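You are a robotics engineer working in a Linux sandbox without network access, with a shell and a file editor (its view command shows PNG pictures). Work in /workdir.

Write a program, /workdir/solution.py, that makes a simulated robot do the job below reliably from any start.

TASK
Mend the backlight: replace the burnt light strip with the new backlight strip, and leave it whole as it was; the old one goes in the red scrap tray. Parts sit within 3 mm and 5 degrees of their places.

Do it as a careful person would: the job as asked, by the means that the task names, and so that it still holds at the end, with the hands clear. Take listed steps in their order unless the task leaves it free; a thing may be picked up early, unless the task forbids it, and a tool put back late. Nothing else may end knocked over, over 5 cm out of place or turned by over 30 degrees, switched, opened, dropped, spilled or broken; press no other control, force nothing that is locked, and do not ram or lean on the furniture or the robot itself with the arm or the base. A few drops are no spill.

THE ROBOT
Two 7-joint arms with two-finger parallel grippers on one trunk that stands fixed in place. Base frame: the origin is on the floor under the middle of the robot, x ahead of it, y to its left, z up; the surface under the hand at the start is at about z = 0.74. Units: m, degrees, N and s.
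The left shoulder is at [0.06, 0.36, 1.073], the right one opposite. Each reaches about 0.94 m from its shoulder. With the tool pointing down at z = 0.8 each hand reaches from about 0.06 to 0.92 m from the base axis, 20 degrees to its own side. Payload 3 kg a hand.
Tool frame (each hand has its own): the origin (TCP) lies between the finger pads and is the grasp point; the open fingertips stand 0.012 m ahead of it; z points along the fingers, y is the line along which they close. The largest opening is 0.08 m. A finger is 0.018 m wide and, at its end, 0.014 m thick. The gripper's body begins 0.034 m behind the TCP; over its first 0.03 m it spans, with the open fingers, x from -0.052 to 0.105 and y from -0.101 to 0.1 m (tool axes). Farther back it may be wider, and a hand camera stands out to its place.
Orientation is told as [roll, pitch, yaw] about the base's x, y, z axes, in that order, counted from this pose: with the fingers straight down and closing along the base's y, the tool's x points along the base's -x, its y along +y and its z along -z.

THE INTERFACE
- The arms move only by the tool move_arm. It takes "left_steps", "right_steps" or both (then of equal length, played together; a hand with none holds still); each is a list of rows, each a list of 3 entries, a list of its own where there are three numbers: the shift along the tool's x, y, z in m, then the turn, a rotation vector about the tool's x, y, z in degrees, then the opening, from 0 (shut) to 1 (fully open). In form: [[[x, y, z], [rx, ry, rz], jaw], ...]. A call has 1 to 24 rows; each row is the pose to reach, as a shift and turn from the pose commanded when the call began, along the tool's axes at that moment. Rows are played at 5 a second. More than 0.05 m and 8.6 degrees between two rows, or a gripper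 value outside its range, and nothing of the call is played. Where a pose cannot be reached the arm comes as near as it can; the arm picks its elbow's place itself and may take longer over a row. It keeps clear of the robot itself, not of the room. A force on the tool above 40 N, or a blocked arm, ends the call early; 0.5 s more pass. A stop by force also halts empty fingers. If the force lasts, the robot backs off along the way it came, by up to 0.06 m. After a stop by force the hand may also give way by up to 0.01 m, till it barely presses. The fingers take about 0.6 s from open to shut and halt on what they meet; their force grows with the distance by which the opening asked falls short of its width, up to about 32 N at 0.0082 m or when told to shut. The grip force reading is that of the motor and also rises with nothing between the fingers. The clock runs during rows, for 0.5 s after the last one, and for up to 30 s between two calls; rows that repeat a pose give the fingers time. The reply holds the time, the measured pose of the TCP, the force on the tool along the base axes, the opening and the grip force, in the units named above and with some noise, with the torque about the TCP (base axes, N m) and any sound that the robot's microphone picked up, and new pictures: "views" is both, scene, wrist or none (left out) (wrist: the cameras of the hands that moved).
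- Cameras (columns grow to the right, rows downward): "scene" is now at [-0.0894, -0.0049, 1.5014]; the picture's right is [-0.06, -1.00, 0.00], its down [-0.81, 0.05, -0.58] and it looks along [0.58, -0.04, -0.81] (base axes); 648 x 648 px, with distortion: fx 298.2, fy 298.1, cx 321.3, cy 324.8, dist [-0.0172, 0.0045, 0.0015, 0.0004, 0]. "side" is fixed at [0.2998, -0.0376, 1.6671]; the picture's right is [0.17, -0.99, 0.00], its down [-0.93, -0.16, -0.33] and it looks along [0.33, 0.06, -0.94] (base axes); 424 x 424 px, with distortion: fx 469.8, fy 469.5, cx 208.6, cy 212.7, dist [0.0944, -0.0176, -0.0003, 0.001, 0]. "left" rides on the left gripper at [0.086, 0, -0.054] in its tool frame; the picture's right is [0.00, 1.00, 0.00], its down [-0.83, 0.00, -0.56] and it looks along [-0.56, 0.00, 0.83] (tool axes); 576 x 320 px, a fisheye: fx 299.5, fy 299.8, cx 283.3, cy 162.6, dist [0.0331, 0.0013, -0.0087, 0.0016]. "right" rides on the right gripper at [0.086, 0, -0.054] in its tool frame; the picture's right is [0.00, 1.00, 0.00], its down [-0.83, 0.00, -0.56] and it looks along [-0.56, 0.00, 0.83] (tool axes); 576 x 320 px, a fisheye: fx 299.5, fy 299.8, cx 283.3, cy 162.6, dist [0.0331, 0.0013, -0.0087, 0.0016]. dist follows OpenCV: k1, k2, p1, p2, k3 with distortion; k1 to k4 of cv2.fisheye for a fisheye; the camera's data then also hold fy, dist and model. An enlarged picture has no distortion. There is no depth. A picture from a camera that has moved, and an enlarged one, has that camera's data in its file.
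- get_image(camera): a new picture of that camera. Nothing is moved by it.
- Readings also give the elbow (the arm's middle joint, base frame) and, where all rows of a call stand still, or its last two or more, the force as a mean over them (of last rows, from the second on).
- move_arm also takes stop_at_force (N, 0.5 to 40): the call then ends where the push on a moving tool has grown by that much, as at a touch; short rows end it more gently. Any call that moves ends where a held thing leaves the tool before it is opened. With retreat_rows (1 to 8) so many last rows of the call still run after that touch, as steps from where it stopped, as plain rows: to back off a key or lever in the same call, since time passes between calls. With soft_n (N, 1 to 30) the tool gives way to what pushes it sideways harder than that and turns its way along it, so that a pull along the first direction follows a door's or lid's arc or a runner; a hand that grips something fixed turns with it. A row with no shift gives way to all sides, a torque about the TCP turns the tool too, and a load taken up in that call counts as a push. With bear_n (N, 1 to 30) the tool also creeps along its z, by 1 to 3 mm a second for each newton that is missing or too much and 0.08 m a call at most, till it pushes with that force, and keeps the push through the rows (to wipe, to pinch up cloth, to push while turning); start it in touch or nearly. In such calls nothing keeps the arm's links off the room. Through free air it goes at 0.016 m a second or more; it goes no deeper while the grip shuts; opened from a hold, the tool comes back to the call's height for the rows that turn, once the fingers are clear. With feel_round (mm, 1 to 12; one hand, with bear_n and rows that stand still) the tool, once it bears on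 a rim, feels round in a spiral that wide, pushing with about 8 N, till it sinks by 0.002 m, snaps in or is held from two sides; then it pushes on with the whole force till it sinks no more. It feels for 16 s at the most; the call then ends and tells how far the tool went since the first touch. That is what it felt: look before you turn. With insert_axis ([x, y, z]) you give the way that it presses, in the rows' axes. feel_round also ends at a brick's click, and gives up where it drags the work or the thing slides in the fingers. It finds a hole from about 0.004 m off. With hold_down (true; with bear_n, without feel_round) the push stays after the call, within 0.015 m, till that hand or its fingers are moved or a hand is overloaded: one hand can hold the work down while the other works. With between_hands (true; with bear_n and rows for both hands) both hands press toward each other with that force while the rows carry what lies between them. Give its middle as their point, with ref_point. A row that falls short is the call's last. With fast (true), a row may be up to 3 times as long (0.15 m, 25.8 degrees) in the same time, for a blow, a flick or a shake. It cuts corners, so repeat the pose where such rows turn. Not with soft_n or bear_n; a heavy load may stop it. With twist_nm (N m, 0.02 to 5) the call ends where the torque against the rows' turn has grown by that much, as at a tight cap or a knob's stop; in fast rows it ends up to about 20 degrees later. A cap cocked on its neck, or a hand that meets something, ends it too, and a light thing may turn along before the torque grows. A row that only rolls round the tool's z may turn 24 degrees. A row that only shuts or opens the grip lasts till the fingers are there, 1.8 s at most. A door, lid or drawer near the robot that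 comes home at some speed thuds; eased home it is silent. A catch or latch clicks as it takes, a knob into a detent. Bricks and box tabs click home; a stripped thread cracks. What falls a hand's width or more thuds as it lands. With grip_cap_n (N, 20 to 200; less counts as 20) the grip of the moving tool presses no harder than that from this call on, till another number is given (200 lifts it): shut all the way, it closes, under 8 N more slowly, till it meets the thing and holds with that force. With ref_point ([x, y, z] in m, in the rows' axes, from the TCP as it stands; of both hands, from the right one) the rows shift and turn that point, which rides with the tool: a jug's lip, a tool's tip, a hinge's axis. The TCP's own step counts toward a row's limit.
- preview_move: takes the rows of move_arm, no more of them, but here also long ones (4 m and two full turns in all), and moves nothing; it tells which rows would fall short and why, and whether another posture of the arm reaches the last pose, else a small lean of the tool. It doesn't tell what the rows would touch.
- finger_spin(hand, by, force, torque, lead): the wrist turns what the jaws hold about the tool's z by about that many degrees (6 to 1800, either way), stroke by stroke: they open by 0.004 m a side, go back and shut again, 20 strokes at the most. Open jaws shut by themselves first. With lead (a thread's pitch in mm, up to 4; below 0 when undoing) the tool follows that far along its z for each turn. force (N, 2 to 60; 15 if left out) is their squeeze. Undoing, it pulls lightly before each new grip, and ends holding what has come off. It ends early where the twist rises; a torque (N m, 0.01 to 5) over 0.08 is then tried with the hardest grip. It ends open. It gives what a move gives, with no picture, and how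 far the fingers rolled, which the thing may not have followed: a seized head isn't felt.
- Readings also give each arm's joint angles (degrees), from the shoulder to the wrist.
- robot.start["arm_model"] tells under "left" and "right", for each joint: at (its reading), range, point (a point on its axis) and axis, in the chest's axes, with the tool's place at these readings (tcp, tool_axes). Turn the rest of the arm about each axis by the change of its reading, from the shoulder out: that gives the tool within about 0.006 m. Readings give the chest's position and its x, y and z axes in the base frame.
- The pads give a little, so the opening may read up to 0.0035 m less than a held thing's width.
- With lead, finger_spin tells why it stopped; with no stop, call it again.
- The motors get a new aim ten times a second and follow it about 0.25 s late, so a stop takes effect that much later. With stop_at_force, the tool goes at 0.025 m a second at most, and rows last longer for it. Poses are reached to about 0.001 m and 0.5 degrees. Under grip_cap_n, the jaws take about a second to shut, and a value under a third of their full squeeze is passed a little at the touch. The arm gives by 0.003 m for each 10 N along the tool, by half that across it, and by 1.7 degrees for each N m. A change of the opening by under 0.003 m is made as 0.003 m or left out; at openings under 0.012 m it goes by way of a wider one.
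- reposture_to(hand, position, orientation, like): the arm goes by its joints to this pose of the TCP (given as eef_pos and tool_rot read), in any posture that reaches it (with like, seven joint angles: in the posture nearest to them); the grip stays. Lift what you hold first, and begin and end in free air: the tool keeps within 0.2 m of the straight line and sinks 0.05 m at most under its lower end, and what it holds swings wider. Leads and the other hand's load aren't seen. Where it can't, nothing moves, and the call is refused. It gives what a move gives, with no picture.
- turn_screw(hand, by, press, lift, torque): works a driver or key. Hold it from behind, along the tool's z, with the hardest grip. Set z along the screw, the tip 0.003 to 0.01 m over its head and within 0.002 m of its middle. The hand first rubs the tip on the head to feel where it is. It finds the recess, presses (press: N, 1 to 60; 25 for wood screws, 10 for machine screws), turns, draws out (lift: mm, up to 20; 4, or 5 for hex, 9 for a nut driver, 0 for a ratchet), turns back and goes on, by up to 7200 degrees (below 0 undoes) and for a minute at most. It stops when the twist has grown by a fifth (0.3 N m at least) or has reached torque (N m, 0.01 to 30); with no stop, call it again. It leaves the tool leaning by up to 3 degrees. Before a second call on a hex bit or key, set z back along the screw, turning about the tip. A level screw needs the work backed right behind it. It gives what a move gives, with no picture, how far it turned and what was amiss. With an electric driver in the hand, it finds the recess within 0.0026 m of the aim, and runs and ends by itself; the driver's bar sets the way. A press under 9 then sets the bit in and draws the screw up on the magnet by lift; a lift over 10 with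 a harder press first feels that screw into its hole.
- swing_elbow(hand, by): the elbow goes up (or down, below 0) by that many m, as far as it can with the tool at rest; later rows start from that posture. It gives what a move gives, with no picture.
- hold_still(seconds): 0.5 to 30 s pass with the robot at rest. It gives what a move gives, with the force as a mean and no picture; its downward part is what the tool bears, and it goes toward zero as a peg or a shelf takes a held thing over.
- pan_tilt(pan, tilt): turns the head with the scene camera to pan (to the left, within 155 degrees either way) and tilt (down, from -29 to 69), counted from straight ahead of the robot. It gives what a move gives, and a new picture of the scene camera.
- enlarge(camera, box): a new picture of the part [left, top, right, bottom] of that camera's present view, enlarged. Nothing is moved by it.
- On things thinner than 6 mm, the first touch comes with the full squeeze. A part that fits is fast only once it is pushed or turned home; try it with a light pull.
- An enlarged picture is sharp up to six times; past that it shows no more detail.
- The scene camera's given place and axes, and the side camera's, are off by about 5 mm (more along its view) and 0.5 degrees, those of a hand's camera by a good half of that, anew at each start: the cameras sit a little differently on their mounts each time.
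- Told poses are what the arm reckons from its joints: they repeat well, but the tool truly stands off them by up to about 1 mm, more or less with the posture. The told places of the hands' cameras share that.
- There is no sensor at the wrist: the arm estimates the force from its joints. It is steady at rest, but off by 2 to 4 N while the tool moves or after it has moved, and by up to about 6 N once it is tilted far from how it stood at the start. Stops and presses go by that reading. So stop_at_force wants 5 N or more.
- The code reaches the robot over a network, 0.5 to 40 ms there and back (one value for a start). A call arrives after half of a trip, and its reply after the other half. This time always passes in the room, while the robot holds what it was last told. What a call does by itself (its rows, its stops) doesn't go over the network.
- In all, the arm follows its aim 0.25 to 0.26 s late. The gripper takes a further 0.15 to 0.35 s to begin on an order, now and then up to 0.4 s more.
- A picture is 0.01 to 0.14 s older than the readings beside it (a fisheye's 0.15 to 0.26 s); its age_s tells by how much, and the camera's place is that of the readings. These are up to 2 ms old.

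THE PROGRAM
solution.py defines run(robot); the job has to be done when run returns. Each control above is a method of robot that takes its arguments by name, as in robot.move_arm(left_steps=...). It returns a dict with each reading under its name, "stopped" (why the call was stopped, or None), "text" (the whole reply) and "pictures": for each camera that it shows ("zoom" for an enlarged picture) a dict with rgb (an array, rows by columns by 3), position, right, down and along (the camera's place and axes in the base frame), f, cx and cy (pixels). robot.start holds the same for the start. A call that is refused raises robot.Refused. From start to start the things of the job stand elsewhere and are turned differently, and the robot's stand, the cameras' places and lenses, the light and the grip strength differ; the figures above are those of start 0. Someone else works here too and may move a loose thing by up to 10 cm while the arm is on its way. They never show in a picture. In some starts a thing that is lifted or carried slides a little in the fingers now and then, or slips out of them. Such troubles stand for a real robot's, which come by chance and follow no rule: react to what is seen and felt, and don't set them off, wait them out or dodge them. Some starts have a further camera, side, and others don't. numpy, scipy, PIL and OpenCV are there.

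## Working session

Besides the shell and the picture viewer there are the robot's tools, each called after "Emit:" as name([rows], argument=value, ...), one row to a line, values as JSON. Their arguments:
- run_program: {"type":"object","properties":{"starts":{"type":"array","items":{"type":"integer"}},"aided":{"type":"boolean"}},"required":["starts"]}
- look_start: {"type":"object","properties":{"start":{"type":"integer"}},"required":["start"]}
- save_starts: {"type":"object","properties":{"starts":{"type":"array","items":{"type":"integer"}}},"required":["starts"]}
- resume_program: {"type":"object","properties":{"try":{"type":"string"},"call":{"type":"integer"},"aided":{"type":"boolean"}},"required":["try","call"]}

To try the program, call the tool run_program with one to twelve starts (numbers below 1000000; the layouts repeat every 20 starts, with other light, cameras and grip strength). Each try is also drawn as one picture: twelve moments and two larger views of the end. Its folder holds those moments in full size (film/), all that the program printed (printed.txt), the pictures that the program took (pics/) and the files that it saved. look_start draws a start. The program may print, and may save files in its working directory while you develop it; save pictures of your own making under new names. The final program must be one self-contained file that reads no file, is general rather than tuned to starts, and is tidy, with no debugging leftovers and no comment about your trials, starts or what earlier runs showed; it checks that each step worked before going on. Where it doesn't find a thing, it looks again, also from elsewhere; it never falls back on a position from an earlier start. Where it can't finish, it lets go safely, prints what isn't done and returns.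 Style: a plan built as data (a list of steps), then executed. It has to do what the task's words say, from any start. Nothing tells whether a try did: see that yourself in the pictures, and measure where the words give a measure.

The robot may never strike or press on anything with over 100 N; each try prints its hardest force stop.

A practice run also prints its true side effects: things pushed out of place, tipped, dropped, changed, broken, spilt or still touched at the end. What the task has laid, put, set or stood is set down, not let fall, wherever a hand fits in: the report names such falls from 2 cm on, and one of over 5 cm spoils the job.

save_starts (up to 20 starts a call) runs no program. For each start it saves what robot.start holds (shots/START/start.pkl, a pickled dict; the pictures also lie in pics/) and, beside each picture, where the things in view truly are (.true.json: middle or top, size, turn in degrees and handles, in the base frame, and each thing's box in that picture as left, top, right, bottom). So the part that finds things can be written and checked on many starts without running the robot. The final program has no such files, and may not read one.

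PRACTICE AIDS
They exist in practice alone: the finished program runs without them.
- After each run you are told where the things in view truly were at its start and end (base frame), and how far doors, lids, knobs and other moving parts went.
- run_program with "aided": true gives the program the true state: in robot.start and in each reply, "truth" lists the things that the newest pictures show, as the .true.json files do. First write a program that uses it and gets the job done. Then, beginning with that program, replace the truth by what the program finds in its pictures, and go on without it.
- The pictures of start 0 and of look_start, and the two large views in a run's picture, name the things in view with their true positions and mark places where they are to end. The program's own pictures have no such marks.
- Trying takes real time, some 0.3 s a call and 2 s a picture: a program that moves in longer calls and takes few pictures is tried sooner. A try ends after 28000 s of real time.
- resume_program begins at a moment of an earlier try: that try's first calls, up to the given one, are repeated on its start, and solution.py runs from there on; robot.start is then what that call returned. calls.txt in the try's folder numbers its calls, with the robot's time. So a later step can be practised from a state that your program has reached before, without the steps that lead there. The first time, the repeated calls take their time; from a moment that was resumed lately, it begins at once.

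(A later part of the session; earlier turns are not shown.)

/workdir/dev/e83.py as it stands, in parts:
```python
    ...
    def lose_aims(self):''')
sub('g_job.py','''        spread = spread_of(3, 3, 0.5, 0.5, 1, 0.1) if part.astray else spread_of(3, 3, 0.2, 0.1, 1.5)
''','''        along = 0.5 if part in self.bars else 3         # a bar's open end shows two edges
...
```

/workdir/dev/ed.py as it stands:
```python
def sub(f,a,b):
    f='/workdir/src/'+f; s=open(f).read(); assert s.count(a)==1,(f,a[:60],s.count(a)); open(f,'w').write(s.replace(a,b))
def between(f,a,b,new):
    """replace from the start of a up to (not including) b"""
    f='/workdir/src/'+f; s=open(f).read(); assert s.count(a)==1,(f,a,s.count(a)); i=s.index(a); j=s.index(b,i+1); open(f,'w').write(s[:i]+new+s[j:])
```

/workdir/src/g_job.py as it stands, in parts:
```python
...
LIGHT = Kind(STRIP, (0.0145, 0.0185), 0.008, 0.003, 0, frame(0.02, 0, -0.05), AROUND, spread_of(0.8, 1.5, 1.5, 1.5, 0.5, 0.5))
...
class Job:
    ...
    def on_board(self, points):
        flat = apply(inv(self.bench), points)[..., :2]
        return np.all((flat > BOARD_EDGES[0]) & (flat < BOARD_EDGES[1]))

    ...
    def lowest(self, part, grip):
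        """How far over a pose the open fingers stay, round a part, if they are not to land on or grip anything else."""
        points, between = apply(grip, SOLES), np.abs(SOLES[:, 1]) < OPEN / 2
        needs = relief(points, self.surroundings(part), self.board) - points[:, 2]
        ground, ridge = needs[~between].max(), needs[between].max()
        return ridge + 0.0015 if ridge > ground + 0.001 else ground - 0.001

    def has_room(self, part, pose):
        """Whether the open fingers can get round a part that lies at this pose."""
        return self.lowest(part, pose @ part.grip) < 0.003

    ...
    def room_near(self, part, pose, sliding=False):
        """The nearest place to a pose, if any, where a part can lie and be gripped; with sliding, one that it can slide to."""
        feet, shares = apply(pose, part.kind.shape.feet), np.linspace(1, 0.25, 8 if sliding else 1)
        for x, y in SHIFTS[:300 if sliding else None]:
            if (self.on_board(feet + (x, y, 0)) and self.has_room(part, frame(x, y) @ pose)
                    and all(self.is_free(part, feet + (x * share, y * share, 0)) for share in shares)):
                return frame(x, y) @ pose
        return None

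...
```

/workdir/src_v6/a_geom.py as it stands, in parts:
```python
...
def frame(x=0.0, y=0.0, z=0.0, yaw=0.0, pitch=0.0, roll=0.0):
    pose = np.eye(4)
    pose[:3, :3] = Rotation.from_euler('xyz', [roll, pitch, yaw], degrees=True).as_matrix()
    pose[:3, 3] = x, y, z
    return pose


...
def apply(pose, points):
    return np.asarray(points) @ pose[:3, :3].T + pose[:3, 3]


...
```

```bash
cd /workdir && cat src/d_fit.py src/e_spot.py src/f_arm.py
```

```text
# ---------------------------------------------------------------- fitting shapes to pictures

class Edges:
    """The edges of a group of shapes that a view shows, as points in the group's own axes.

    group and blockers are lists of (shape, pose): in the group's axes, and in the base frame."""

    def __init__(self, view, group, pose, blockers, voids=False):
        self.view = view
        rows = []
        for shape, place in group:
            eye = apply(inv(pose @ place), view.eye)
            for segments, signed in ((shape.outline(eye), 0), (shape.rims, 1), (shape.voids * voids, -1)):
                for start, end in (apply(place, segment) for segment in segments):
                    count = int(np.ceil(norm(end - start) / (6 * MM)))
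                    step = (end - start) / count
                    rows += [[*(start + (k + 0.5) * step), *step, signed] for k in range(count)]
        rows = np.array(rows)
        seen = view.sees(apply(pose, rows[:, :3]), blockers + [(shape, pose @ place) for shape, place in group])
        self.points, steps, self.signed, self.void = rows[seen, :3], rows[seen, 3:6], rows[seen, 6:] != 0, rows[seen, 6:] < 0
        self.crosswise = np.abs(steps[:, 1]) < 0.7 * norm(steps, axis=1)
        spread = np.linspace(-0.45, 0.45, 9)[:, None]
        self.runs = view.project(apply(pose, self.points[:, None] + steps[:, None] * spread))
        along = self.runs[:, -1] - self.runs[:, 0]
        self.normals = along[:, ::-1] * [1, -1] / (norm(along, axis=1, keepdims=True) + 1e-9)
        self.places = np.sum(self.runs[:, 4] * self.normals, 1)
        self.weights = np.zeros(len(self.points))

    def contrast(self, reach):
        """The picture's contrast across each edge point, from -reach to reach in half pixels."""
        offsets = np.arange(-reach - 0.5, reach + 0.6, 0.5)
        if not len(self.points):
            return np.zeros((0, len(offsets) - 2))
        pixels = self.runs[:, :, None] + offsets[:, None] * self.normals[:, None, None]
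        colours = sample(self.view.rgb, pixels.reshape(-1, len(offsets), 2)).reshape(*pixels.shape[:3], 3).mean(1)
        change = colours[:, 2:] - colours[:, :-2]
        wrong_way = self.signed & (change[..., 0] < 0)
        gain = np.maximum(1, 120 / (35 + colours[:, 1:-1].mean(2)))
        return norm(change, axis=2) * gain * ~wrong_way * self.view.shows(pixels[:, 4, 1:-1], 1)

    def match(self, reach):
        """Tie each point to the clearest edge of the picture near it, and weigh it by that edge's contrast."""
        contrast = self.contrast(reach + 0.5)
        left, mid, right = contrast[:, :-2], contrast[:, 1:-1], contrast[:, 2:]
        offsets = np.arange(-reach, reach + 0.1, 0.5)
        merit = np.where((mid > left) & (mid >= right), mid, 0) * np.exp(-(offsets / reach) ** 2)
        best = np.arange(len(mid)), merit.argmax(1)
        bend = np.minimum(left[best] - 2 * mid[best] + right[best], -1e-6)
        found = merit[best] > 0
        self.places = self.places + found * (offsets[best[1]] + 0.25 * (left[best] - right[best]) / bend)
        self.weights = found * np.clip((mid[best] - 5) / 30, 0, 1) ** 0.5
        return self

    def misses(self, pose):
        """By how many pixels the points miss their places if the group has this pose."""
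        return np.sum(self.view.project(apply(pose, self.points)) * self.normals, 1) - self.places

    def rates(self, pose):
        """How the misses change as the pose shifts and turns, one row for each of the six ways."""
        return np.array([self.misses(pose @ nudge(step)) - self.misses(pose) for step in np.eye(6) * 1e-5]) / 1e-5

    def hits(self, pose):
        """Which of the points lie on a clear edge."""
        return (self.weights > 0.4) & (np.abs(self.misses(pose)) < 1)

    def best_near(self, pose, spread):
        """The pose within twice the spread that lays most points on contrast."""
        reach = 30
        contrast = self.contrast(reach)
        merit = np.pad(np.where(self.void, -0.7, 1) * contrast / (contrast + 60), ((0, 0), (1, 1)))
        middle = frame(*self.points.mean(0)) if len(merit) else np.eye(4)
        moved = lambda step: pose @ middle @ nudge(step) @ inv(middle)
        rates = np.array([self.misses(moved(step)) / 1e-4 for step in np.eye(6) * 1e-4])
        grain = spread_of(0.4, 0.4, 1, 0.7, 0.3) * max(1, (self.view.eye[2] - pose[2, 3]) / 0.2)
        counts = np.minimum(2 * spread / grain, 16).astype(int)
        steps = np.stack(np.meshgrid(*[np.linspace(-2 * s, 2 * s, 2 * n + 1) if n else [0] for s, n in zip(spread, counts)]),
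                         -1).reshape(-1, 6)
        rows = np.arange(len(merit))
        scores = [merit[rows, np.clip(np.rint(2 * (part @ rates + reach) + 1), 0, 4 * reach + 2).astype(int)].sum(1)
                  for part in np.array_split(steps, 1 + len(steps) // 3000)]
        return moved(steps[np.argmax(np.concatenate(scores) - 0.1 * np.sum((steps / spread) ** 2, 1))])


def spread_of(x, y, z, tilt, turn, roll=None):
    """How far a pose may be off, from mm and degrees."""
    return np.array([x * MM, y * MM, z * MM, tilt * DEG, (tilt if roll is None else roll) * DEG, turn * DEG])


def fit(view, group, guess, spread, blockers):
    """The pose near the guess at which the group's edges lie on the picture's, and the share that do."""
    pose = Edges(view, group, guess, blockers, voids=True).best_near(guess, spread)
    for reach in (3, 2, 1.5):
        edges = Edges(view, group, pose, blockers).match(reach)
        rates = edges.rates(pose)
        for _ in range(6):
            misses = edges.misses(pose)
            weighted = rates * edges.weights ** 2 / (0.6 ** 2 + misses ** 2)
            pose = pose @ nudge(np.linalg.solve(weighted @ rates.T + np.diag(spread ** -2.0),
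                                                gap(pose, guess) / spread ** 2 - weighted @ misses))
    return pose, edges.hits(pose).sum() / max(len(edges.points), 6)


def ends_show(view, shape, pose, blockers):
    """Whether a fitted shape ends where it should: its sides fit just as well when it has slid along them."""
    edges = Edges(view, [(shape, np.eye(4))], pose, blockers).match(1.5)
    return 2 * edges.hits(pose)[edges.crosswise].sum() >= edges.crosswise.sum()


def calibrate(views, group, guess):
    """The true pose of a hand's camera in the axes of its supposed one, and the group's pose, from several views."""
    spread = np.r_[spread_of(3, 3, 3, 0.3, 0.3), spread_of(20, 20, 0.1, 0.05, 5)]
    poses = [fit(view, group, guess, spread_of(5, 5, 4, 0.3, 1), [])[0] for view in views]
    edges = [Edges(view, group, pose, []).match(2) for view, pose in zip(views, poses)]

    def costs(x):
        fix, pose = nudge(x[:6] * spread[:6]), guess @ nudge(x[6:] * spread[6:])
        seen_as = [view.pose @ inv(view.pose @ fix) @ pose for view in views]
        return np.concatenate([0.3 * e.weights * (e.misses(a) - e.misses(b)) for e, a, b in zip(edges, seen_as, poses)] + [x])

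    x = least_squares(costs, np.zeros(12)).x * spread
    return nudge(x[:6]), guess @ nudge(x[6:])


# ---------------------------------------------------------------- spotting shapes by their colour
# Colours are logarithms of red over green, of blue over green and of brightness, less those of the green board.

COLOURS = dict(board=(0, 0, 0), shade=(0, 0, -0.5), table=(0.15, 0.29, 0.2), grey=(0.32, 0.13, 0.1), white=(0.33, 0.11, 0.78),
               black=(0.35, 0.13, -0.6), slate=(0.33, 0.11, -0.2), tan=(0.4, -0.14, 0.63), red=(1.18, 0, -0.2),
               blue=(0.03, 0.29, 0.42), navy=(0.03, 0.29, -0.2))
CELL = 2 * MM


def likeness(view, names):
    """For each pixel, how surely it has one of the named colours."""
    red, green, blue = cv2.split(np.log(cv2.GaussianBlur(view.rgb, (0, 0), 0.7) + 8))
    tones = np.dstack([red - green, blue - green, (red + green + blue) / 3])
    board = (red < green - 0.15) & (blue < green) & (red + blue < 2 * green - 0.35)
    tones -= np.median(tones[board], 0) if board.mean() > 0.005 else (-0.33, -0.13, 4.6)
    distances = np.dstack([(tones - np.float32(colour)) ** 2 @ np.float32([100, 100, 11]) for colour in COLOURS.values()])
    odds = np.exp(distances.min(2, keepdims=True) - distances)
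    return odds @ np.isin(list(COLOURS), names) / odds.sum(2)


def spot(view, shape, near, things, reach=0.15):
    """The level pose within reach of near, and at its height, where the shape shows best; and how well, from 0 to 1.

    What other things hide is left out, and so are those of its colour. Of its two ways round, it gives the nearer."""
    names, half_x, half_y, height = shape.patch
    count = int((np.hypot(half_x, half_y) + 12) * MM / CELL)
    cells = np.moveaxis(np.mgrid[-count:count + 1, -count:count + 1], 0, -1) * CELL / MM
    steps = np.arange(-reach - count * CELL, reach + count * CELL, CELL)
    places = near[:3, 3] + np.stack(np.meshgrid(steps, steps, height * MM, indexing='ij'), -1)[:, :, 0]
    alike = [(other, pose) for other, pose in things if other.patch[0][0] == names[0]]
    seen = view.sees(places, things) & view.sees(2 * places - view.eye, alike)
    seen = cv2.erode(seen.astype(np.uint8), np.ones((5, 5)))
    signal = sample(likeness(view, names), view.project(places)) * seen - (0.5 if shape is CAP else 0.5 * seen)
    farness = np.hypot(steps[:, None], steps)
    farness = 0.4 * farness + (farness > reach)
    found = []
    for yaw in yaw_of(near) + (np.arange(-90, 90, 1.5) if half_y > half_x else np.zeros(1)):
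        outside = np.max(np.abs(cells @ frame(yaw=yaw)[:2, :2]) - (half_x, half_y), -1)
        core = np.clip(0.5 - outside / 2, 0, 1)
        border = np.clip(4.5 - outside / 2, 0, 1) - core
        scores = cv2.filter2D(signal, -1, core / core.sum() - border / border.sum(), borderType=cv2.BORDER_CONSTANT)
        best = np.unravel_index(np.argmax(scores - farness), scores.shape)
        found.append((scores[best] - farness[best], frame(*places[best][:2], near[2, 3], yaw), scores[best]))
    return max(found, key=lambda entry: entry[0])[1:]


def yellowness(view, pose, points):
    """How yellow the view is at most of these points, given in mm in the axes of a pose."""
    colours = sample(view.rgb, view.project(apply(pose, np.array([points]) * MM)))[0] + 8
    return np.median(np.log(colours[:, 0] / colours[:, 2]))


def plug_ahead(view, pose):
    """The pose of a strip, turned if need be so that the end with the tan plug lies at its +y."""
    plug = [(x, y, 10) for x in (-3, 0, 3) for y in (121, 124, 127)]
    return max((pose, pose @ frame(yaw=180)), key=lambda way: yellowness(view, way, plug))


def blue_patch(view, point):
    """The pixels, four to each of the picture's, of the blue patch that is nearest to a point; None if there is none."""
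    window = view.project(point) + np.moveaxis(np.mgrid[-50:50:0.5, -50:50:0.5], 0, -1)
    blueness = cv2.GaussianBlur(np.log(np.maximum(sample(view.rgb, window), 0) + 8) @ [-1, -1, 2], (0, 0), 1.5)
    ground, top = np.percentile(blueness, (50, 97.5))
    count, labels = cv2.connectedComponents(np.uint8(blueness > max(ground + 0.2, (ground + top) / 2, top - 0.27)))
    patches = [window[labels == label] for label in range(1, count) if np.sum(labels == label) > 800]
    return min(patches, key=lambda patch: norm(patch.mean(0) - view.project(point)), default=None)


def outline_of(pixels):
    """The middle and the form of the outline round some pixels: Fourier terms of how far they reach each way."""
    terms = np.fft.rfft(np.max(pixels @ circle(1 / MM, 0, count=48)[:, :2].T, 0)) / 24
    return np.array([terms[1].real, terms[1].imag]), terms[2:9] / terms[0]


def stance(view, patch, near):
    """How a support pin that shows as a patch lies, at the height of a pose near it.

    Gives its x and y, and the yaw that turns +y toward its tip, or None if it stands."""
    middle, form = outline_of(patch)

    def outline(place, yaw, tilt):
        pose = frame(*place, near[2, 3] + 0.0075, yaw or 0, roll=-tilt) @ frame(z=-0.0078)
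        return outline_of(view.project(apply(pose, CAP.hulls[0])))

    def centred(*way):
        return least_squares(lambda place: outline(place, *way)[0] - middle, near[:2, 3], x_scale=MM).x

    place = centred(None, 0)
    ways = [(None, 0)] + list(itertools.product(range(-180, 180, 6), (90, 132)))        # on its side, or on its cone
    way = min(ways, key=lambda way: norm(outline(place, *way)[1] - form) + 0.01 * (way[1] > 0))
    return *centred(*way), way[0]


# ---------------------------------------------------------------- the arms

SLOP = np.diag(spread_of(0.4, 0.4, 0.4, 0.15, 0.15) ** 2)       # how a tool's reading scatters round its aim


class Trouble(Exception):
    """A step did not go as it should."""


class Link:
    """The robot, with its latest readings."""

    def __init__(self, robot):
        self.robot, self.readings, self.sounds = robot, robot.start, ''
        self.arms = Arm(self, 'left'), Arm(self, 'right')

    def call(self, control, **arguments):
        reply = getattr(self.robot, control)(**arguments)
        self.readings = {**self.readings, **reply}
        self.sounds += ''.join(line for line in reply['text'].splitlines() if line.startswith('heard'))
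        return reply

    @property
    def snapped(self):
        """Whether a push fit has been heard to go on, and not to come off since."""
        return self.sounds.rfind('snap') > self.sounds.rfind('pop')

    def lose_aims(self):
        """After a stop, the poses commanded are the measured ones."""
        for arm in self.arms:
            arm.aim, arm.doubt = arm.pose, SLOP


class Arm:
    """One arm. aim is the pose last commanded, round which the tool sticks and slips; doubt is its covariance."""

    def __init__(self, link, side):
        self.link, self.side = link, side
        self.out = 1 if side == 'left' else -1
        self.model = link.robot.start['arm_model'][side]
        self.shoulder = np.add(self.model['point'][0], link.readings['chest position'])
        self.aim, self.origin, self.doubt = self.pose, self.pose, SLOP
        self.opening = min(self.width, 0.08)
        picture = link.robot.start['pictures'][side]
        self.mount = inv(camera_frame(picture, self.pose[:3, 3])) @ View(picture).pose
        self.fix, self.board = np.eye(4), None

    def reading(self, name):
        return self.link.readings[f'{self.side}_{name}']

    @property
    def pose(self):
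        return frame(*self.reading('eef_pos'), *self.reading('tool_rot')[::-1]) @ DOWN

    @property
    def width(self):
        return self.reading('gripper_width')

    @property
    def push(self):
        """The upward force on the tool."""
        return self.reading('wrist_force')[2]

    def advance(self, step, slop):
        """Note that the aim has made a step. A doubt of its axes turns into one of its place on the way."""
        back = inv(nudge(step))
        carry = np.kron(np.eye(2), back[:3, :3])
        carry[:3, 3:] = np.cross(np.eye(3), back[:3, 3]) @ back[:3, :3]
        self.aim, self.doubt = self.aim @ nudge(step), carry @ self.doubt @ carry.T + slop

    def move(self, goal, speed=0.2, rest=0, bump=False, **options):
        """Go straight to a pose. Gives the reply; its 'stopped' is set only by a touch that was asked for."""
        while True:
            self.origin, way = self.aim, gap(self.aim, goal)
            count = int(np.ceil(max(norm(way[:3]) * 5 / speed, norm(way[3:]) / (8 * DEG), 0.5)))
            played = min(count, 24 - rest)
            shares = [k / count for k in range(1, played + 1)] + [1] * (rest if played == count else 0)
            rows = [[(way[:3] * share).tolist(), (way[3:] * share / DEG).tolist(), self.opening / 0.08] for share in shares]
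            reply = self.link.call('move_arm', **{f'{self.side}_steps': rows}, **options)
            stopped = reply['stopped']
            if stopped and 'stop_at_force' in options and 'the force on the tool' in stopped:
                self.advance(way * (gap(self.aim, self.pose)[:3] @ way[:3]) / (way[:3] @ way[:3]), SLOP / 2)
                return reply
            if stopped or 'out of reach' in reply['text']:
                self.link.lose_aims()
                if bump and 'passed its limit' in str(stopped):
                    return reply
                raise Trouble(stopped or f'the {self.side} arm cannot reach')
            self.advance(way * played / count, SLOP / 25)
            if played == count:
                return reply

    def trail(self):
        """The poses that the tool passed on the last 40 mm of its latest move."""
        back = gap(self.pose, self.origin)
        return [self.pose @ nudge(back * length / norm(back[:3])) for length in (0.01, 0.02, 0.03, 0.04) if length < norm(back[:3])]

    def glide(self, goal, speed=0.2, rest=0):
        """Move through free air, where the tool's reading also tells where the aim truly lies."""
        self.move(goal, speed, rest)
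        miss = gap(self.aim, self.pose)
        if miss @ inv(self.doubt + SLOP) @ miss > 50:
            self.doubt = 30 * SLOP
        gain = self.doubt @ inv(self.doubt + SLOP)
        self.aim, self.doubt = self.aim @ nudge(gain @ miss), self.doubt - gain @ self.doubt

    def rise_to(self, height, speed=0.2):
        if self.aim[2, 3] < height:
            self.glide(raised(self.aim, height - self.aim[2, 3]), speed)

    def unfold(self, height):
        """Rise to a height, and draw away from the shoulder, near which the arm would meet itself."""
        with suppress(Trouble):
            self.rise_to(height, 0.1)
        away = (self.aim[:3, 3] - self.shoulder)[:2]
        if norm(away) < 0.37:
            self.glide(frame(*away * (0.39 / norm(away) - 1), max(height - self.aim[2, 3], 0)) @ self.aim, 0.1)

    def travel(self, goal, height):
        """Go to a pose with the empty hand, crossing at this height or over it."""
        self.rise_to(height)
        if abs(gap(self.aim, goal)[5]) > 145 * DEG:         # the short way round may lie past the wrist's limit
            self.glide(frame(*self.aim[:3, 3], -55 * self.out) @ DOWN)
        if goal[2, 3] < height:
            self.glide(raised(goal, height - goal[2, 3]))
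        self.glide(goal)

    def handy(self, pose):
        """Of a tool pose and the same half a turn round, the one that the wrist reaches with ease."""
        return pose if -40 <= -self.out * yaw_of(pose @ DOWN) < 140 else pose @ frame(yaw=180)

    def touch(self, goal, force=5, speed=0.008):
        """Feel the way to a pose; tells whether something was met."""
        return bool(self.move(goal, speed, stop_at_force=force)['stopped'])

    def set_jaws(self, opening):
        self.opening = opening
        for _ in range(3):
            if not self.move(self.aim, rest=1, bump=True)['stopped']:
                break

    def look(self):
        """A picture from the hand's camera, once the hand is at rest.

        The camera's place is reckoned from the tool's, so that a steady error of that reading cancels out."""
        self.link.call('hold_still', seconds=0.6)
        picture = self.link.call('get_image', camera=self.side)['pictures'][self.side]
        return View(picture, camera_frame(picture, self.pose[:3, 3]) @ self.mount @ self.fix, [self.fingers()])

    def fingers(self):
        """The fingers, as something that hides what is behind them."""
        half = self.width / MM / 2
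        boxes = [box(10, *sorted((side * (half - 1), side * (half + 17))), -12, 13) for side in (-1, 1)]
        boxes += [box(12, *sorted((side * (half + 3), side * (half + 45))), -50, -8) for side in (-1, 1)]
        return Shape(boxes), self.pose

    def links(self, angles):
        """The tool's pose and the places of the joints at these joint angles."""
        pose, joints = frame(*self.link.readings['chest position']), []
        for axis, point, turn in zip(self.model['axis'], self.model['point'], np.subtract(angles, self.model['at'])):
            joints.append(apply(pose, point))
            pose = pose @ frame(*point) @ nudge(np.r_[0, 0, 0, np.multiply(axis, turn * DEG)]) @ inv(frame(*point))
        tool = frame(*self.model['tcp'])
        tool[:3, :3] = np.transpose(self.model['tool_axes'])
        return pose @ tool, joints

    def elbow_out_angles(self, goal):
        """Joint angles that reach a pose with the elbow swung 40 degrees away from the other arm."""
        def misses(angles):
            tool, joints = self.links(angles)
            reach, elbow = joints[5] - joints[1], joints[3] - joints[1]
            left = np.cross([0, 0, 1], reach)
            swing = np.arctan2(self.out * elbow @ left, elbow @ np.cross(reach / norm(reach), left))
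            return np.r_[gap(tool, goal) * [1000, 1000, 1000, 300, 300, 300], 0.2 * (swing / DEG - 40)]

        low, high = np.transpose(self.model['range'])
        low[1] = 0
        start = [-10, 35, 40, 120, -35, 45, 20 + 0.9 * self.out * yaw_of(goal @ DOWN)]
        return least_squares(misses, start, bounds=(low + 4, high - 4)).x

    def swing(self, goal):
        """Go to a pose well above the work with the elbow out, which leaves room for the other arm."""
        orientation = Rotation.from_matrix((goal @ DOWN)[:3, :3]).as_euler('xyz', degrees=True)
        for _ in range(2):
            try:
                reply = self.link.call('reposture_to', hand=self.side, position=goal[:3, 3].tolist(),
                                       orientation=orientation.tolist(), like=self.elbow_out_angles(goal).tolist())
            except self.link.robot.Refused:
                self.glide(goal)
                continue
            if reply['stopped']:
                self.link.lose_aims()
                raise Trouble(reply['stopped'])
            self.aim, self.doubt = goal, SLOP / 10
            return
```

```bash
cd /workdir && cp -r src src_v7 && cd dev && cat > e84.py <<'EOF'
from ed import *
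sub('g_job.py',"        return ridge + 0.0015 if ridge > ground + 0.001 else ground - 0.001",
"        return ridge + 0.0015 if ridge > ground + 0.001 and part.kind is not LIGHT else ground - 0.001")
sub('g_job.py',"            if (self.on_board(feet + (x, y, 0)) and self.has_room(part, frame(x, y) @ pose)",
"            if (self.on_board(apply(pose, 0.8 * part.kind.shape.feet) + (x, y, 0)) and self.has_room(part, frame(x, y) @ pose)")
EOF
python e84.py && cd .. && python dev/fv.py 34:2 256
```

```text
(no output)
```

View /workdir/v/a.png

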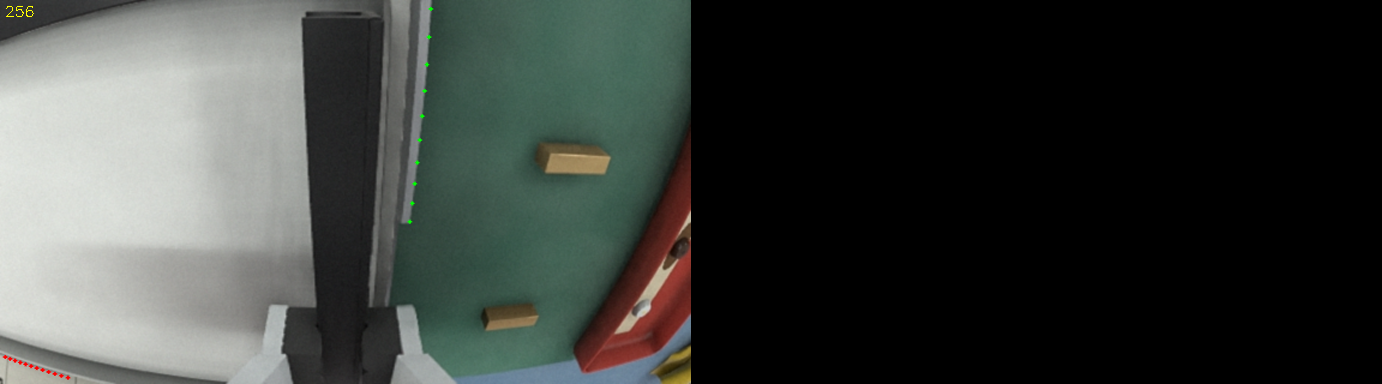

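```bash
cd /workdir && cat dev/t44.py | head -40; python dev/t44.py "left rim" 33 34 29 | cut -c1-220 | head -60; python dev/t44.py "right rim" 33 34 | cut -c1-220 | head -40
```

```text
"""per put_in of bars: the part fit, truth offset, touch and home"""
import glob,re,sys
for run in sys.argv[2:]:
  for d in sorted(glob.glob(f'/workdir/runs/{int(run):03d}_*')):
    t=open(d+'/log.txt').read()
    for blk in t.split('== ')[1:]:
        if not blk.startswith('put_in '+sys.argv[1]): continue
        p=re.findall(r'part #\d+ (f\d+) \[(\S+) (\S+) \S+ \| \S+ \S+ (\S+)\] s=\S+ T\((\S+)',blk)
        to=re.findall(r'(touch|home|miss) \[(\S+) (\S+) (\S+) \|[^F]*F=(\S+)',blk)
        print(d[-11:],p[-1:] and ' '.join(p[-1]),' | '.join(f'{a[0][0]} {a[1]},{a[2]},{a[3]} F{a[4]}' for a in to))
033_start31 f76 0.0 0.9 -0.03 -1,0,-1 t 0.0,-0.4,1.5 F2 | h -0.4,-0.2,-0.0 F26
033_start32 f87 -0.0 0.5 0.12 -0,-1,-1 t 0.2,-0.4,1.3 F3 | h -0.4,-0.4,0.1 F29
033_start33 f67 0.0 0.1 0.02 -0,-1,-1 t -0.0,-0.0,1.6 F1 | h -0.1,0.3,0.2 F20
033_start34 f74 0.1 -0.9 0.08 -0,1,-1 t -0.2,-0.1,2.0 F2 | h -0.1,-0.7,0.3 F18
033_start36 f72 -0.3 2.4 0.05 -0,-2,-1 t -0.3,-0.2,1.7 F2 | h -0.5,-0.3,0.3 F33
033_start37 f69 -0.4 0.1 0.08 -0,-0,-1 t -0.1,-0.2,1.5 F0 | h -0.2,-0.3,0.2 F23
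033_start38 f67 -0.1 0.4 0.07 -0,-1,-1 t -0.2,-0.0,2.0 F1 | h -0.5,0.0,0.5 F28
033_start39 f68 -0.5 2.0 -0.03 0,-2,-1 t 0.1,-0.2,2.0 F3 | h -0.4,-0.6,0.3 F30
/034_start2 f322 -0.6 -0.4 0.00 0,-0,-1 t 0.0,0.4,9.6 F2 | m 0.0,0.4,13.0 F0 | t -0.5,0.2,9.5 F4 | m -0.5,0.4,13.4 F-1 | t 0.0,-0.4,9.2 F3 | m 0.0,-0.2,13.3 F1 | t 0.2,-0.3,9.3 F3 | m 0.0,-0.3,12.8 F-1
/034_start3 f338 -0.3 -0.0 0.07 -0,1,-0 t -0.1,-0.4,1.7 F2 | h -0.2,-1.1,-0.0 F25
/034_start4 f190 -0.3 0.1 0.09 -0,-1,-1 t 0.0,-0.4,1.6 F2 | h -0.1,-0.4,-0.0 F26
/034_start6 f278 0.0 -0.1 0.11 0,-0,-1 t 0.3,0.1,1.7 F3 | h -0.3,-0.2,0.3 F33
/034_start7 f287 -0.6 0.2 -0.09 -0,-3,-0 t 0.1,0.2,9.9 F0 | m 0.2,-0.3,13.6 F0 | t -0.2,0.2,10.6 F3 | m -0.4,0.1,14.3 F0 | t -0.4,0.2,10.0 F1 | m -0.3,0.1,14.1 F1 | t 0.4,0.1,10.5 F0 | m 0.5,0.5,14.3 F-2 | t -0.8,-0.1,10
/034_start8 f270 0.1 0.0 -0.11 -0,-0,-0 t -0.3,0.4,1.6 F0 | h -0.4,0.5,-0.4 F29
/029_start1 f69 0.1 -0.1 0.01 -1,-1,-1 t -0.2,0.1,1.4 F1 | h -0.2,-0.2,0.0 F30
029_start21 f69 0.1 0.4 0.10 -0,-1,-0 t -0.0,0.1,1.8 F3 | h -0.3,-0.2,0.2 F28
029_start23 f110 -0.1 2.2 -0.01 0,-2,-0 t -0.3,-0.5,7.2 F1 | m -0.3,-0.5,7.2 F1 | t 0.1,0.3,1.8 F1 | h -0.2,0.1,-0.2 F26
029_start24 f78 -0.1 -0.0 0.01 -0,-1,-0 t -0.2,0.1,2.1 F0 | h -0.2,0.4,0.4 F22
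029_start25 f69 -0.2 0.5 0.03 -0,-1,-0 t -0.2,0.3,1.7 F2 | h -0.3,0.2,0.3 F21
029_start26 f74 -0.0 -0.1 0.15 0,0,-1 t 0.2,0.1,1.4 F0 | h 0.1,-0.1,0.2 F13
029_start28 f69 0.0 0.8 0.06 0,-2,-0 t -0.6,0.1,3.8 F3 | h -0.5,-0.2,0.2 F25
029_start29 f84 -0.1 0.2 0.09 -0,-1,-0 t -0.2,-0.0,1.9 F0 | h -0.1,-0.3,-0.0 F29
029_start30 f69 -0.2 -0.6 -0.08 -0,-0,-0 t -0.2,0.2,1.6 F1 | h 0.0,0.5,0.0 F14
033_start31 f83 -0.3 -2.6 -0.51 1,3,-0 t -0.2,-0.3,1.4 F0 | h -0.2,-0.4,0.1 F19
033_start32 f94 0.4 0.5 -0.25 -1,-1,-1 t 0.3,0.4,1.3 F1 | h -0.3,0.7,-0.3 F30
033_start33 f74 0.4 0.5 -0.37 -0,0,-0 t 0.3,0.2,1.8 F1 | h -0.2,0.6,0.3 F22
033_start34 f81 0.1 -2.7 -0.33 0,3,-1 t -0.1,-0.2,1.6 F3 | h -0.1,-0.2,0.3 F21
033_start36 f79 0.4 -0.4 -0.11 -1,-0,-1 t -0.2,0.1,1.9 F-0 | h -0.2,0.5,-0.2 F29
033_start37 f76 -0.1 -0.7 -0.06 0,1,-1 t -0.0,0.6,2.0 F1 | h -0.3,0.3,0.5 F25
033_start38 f74 -0.0 -2.5 -0.19 0,3,-1 t -0.2,0.3,1.6 F2 | h -0.0,0.3,0.3 F32
033_start39 f75 -0.1 0.1 -0.12 0,1,-1 t 0.3,-0.1,1.5 F3 | h -0.1,0.3,0.1 F32
/034_start3 f354 -0.1 0.2 -0.24 -1,1,-0 t 0.5,-0.0,1.7 F1 | h -0.2,-0.1,-0.3 F4
/034_start4 f206 0.2 -0.2 -0.52 -0,1,-1 t 0.1,-0.1,1.6 F-2 | h 0.1,0.1,0.1 F15
/034_start6 f285 -0.0 -0.1 -0.19 -0,1,-1 t -0.0,0.2,1.8 F1 | h -0.2,0.1,0.2 F22
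/034_start7 f313 0.2 0.3 -0.15 0,0,-0 t 0.0,0.5,1.5 F-1 | h -0.4,0.5,0.0 F32
/034_start8 f277 -0.2 0.2 -0.36 1,0,-0 t -0.2,0.1,1.9 F2 | h -0.0,-0.1,0.4 F28
```

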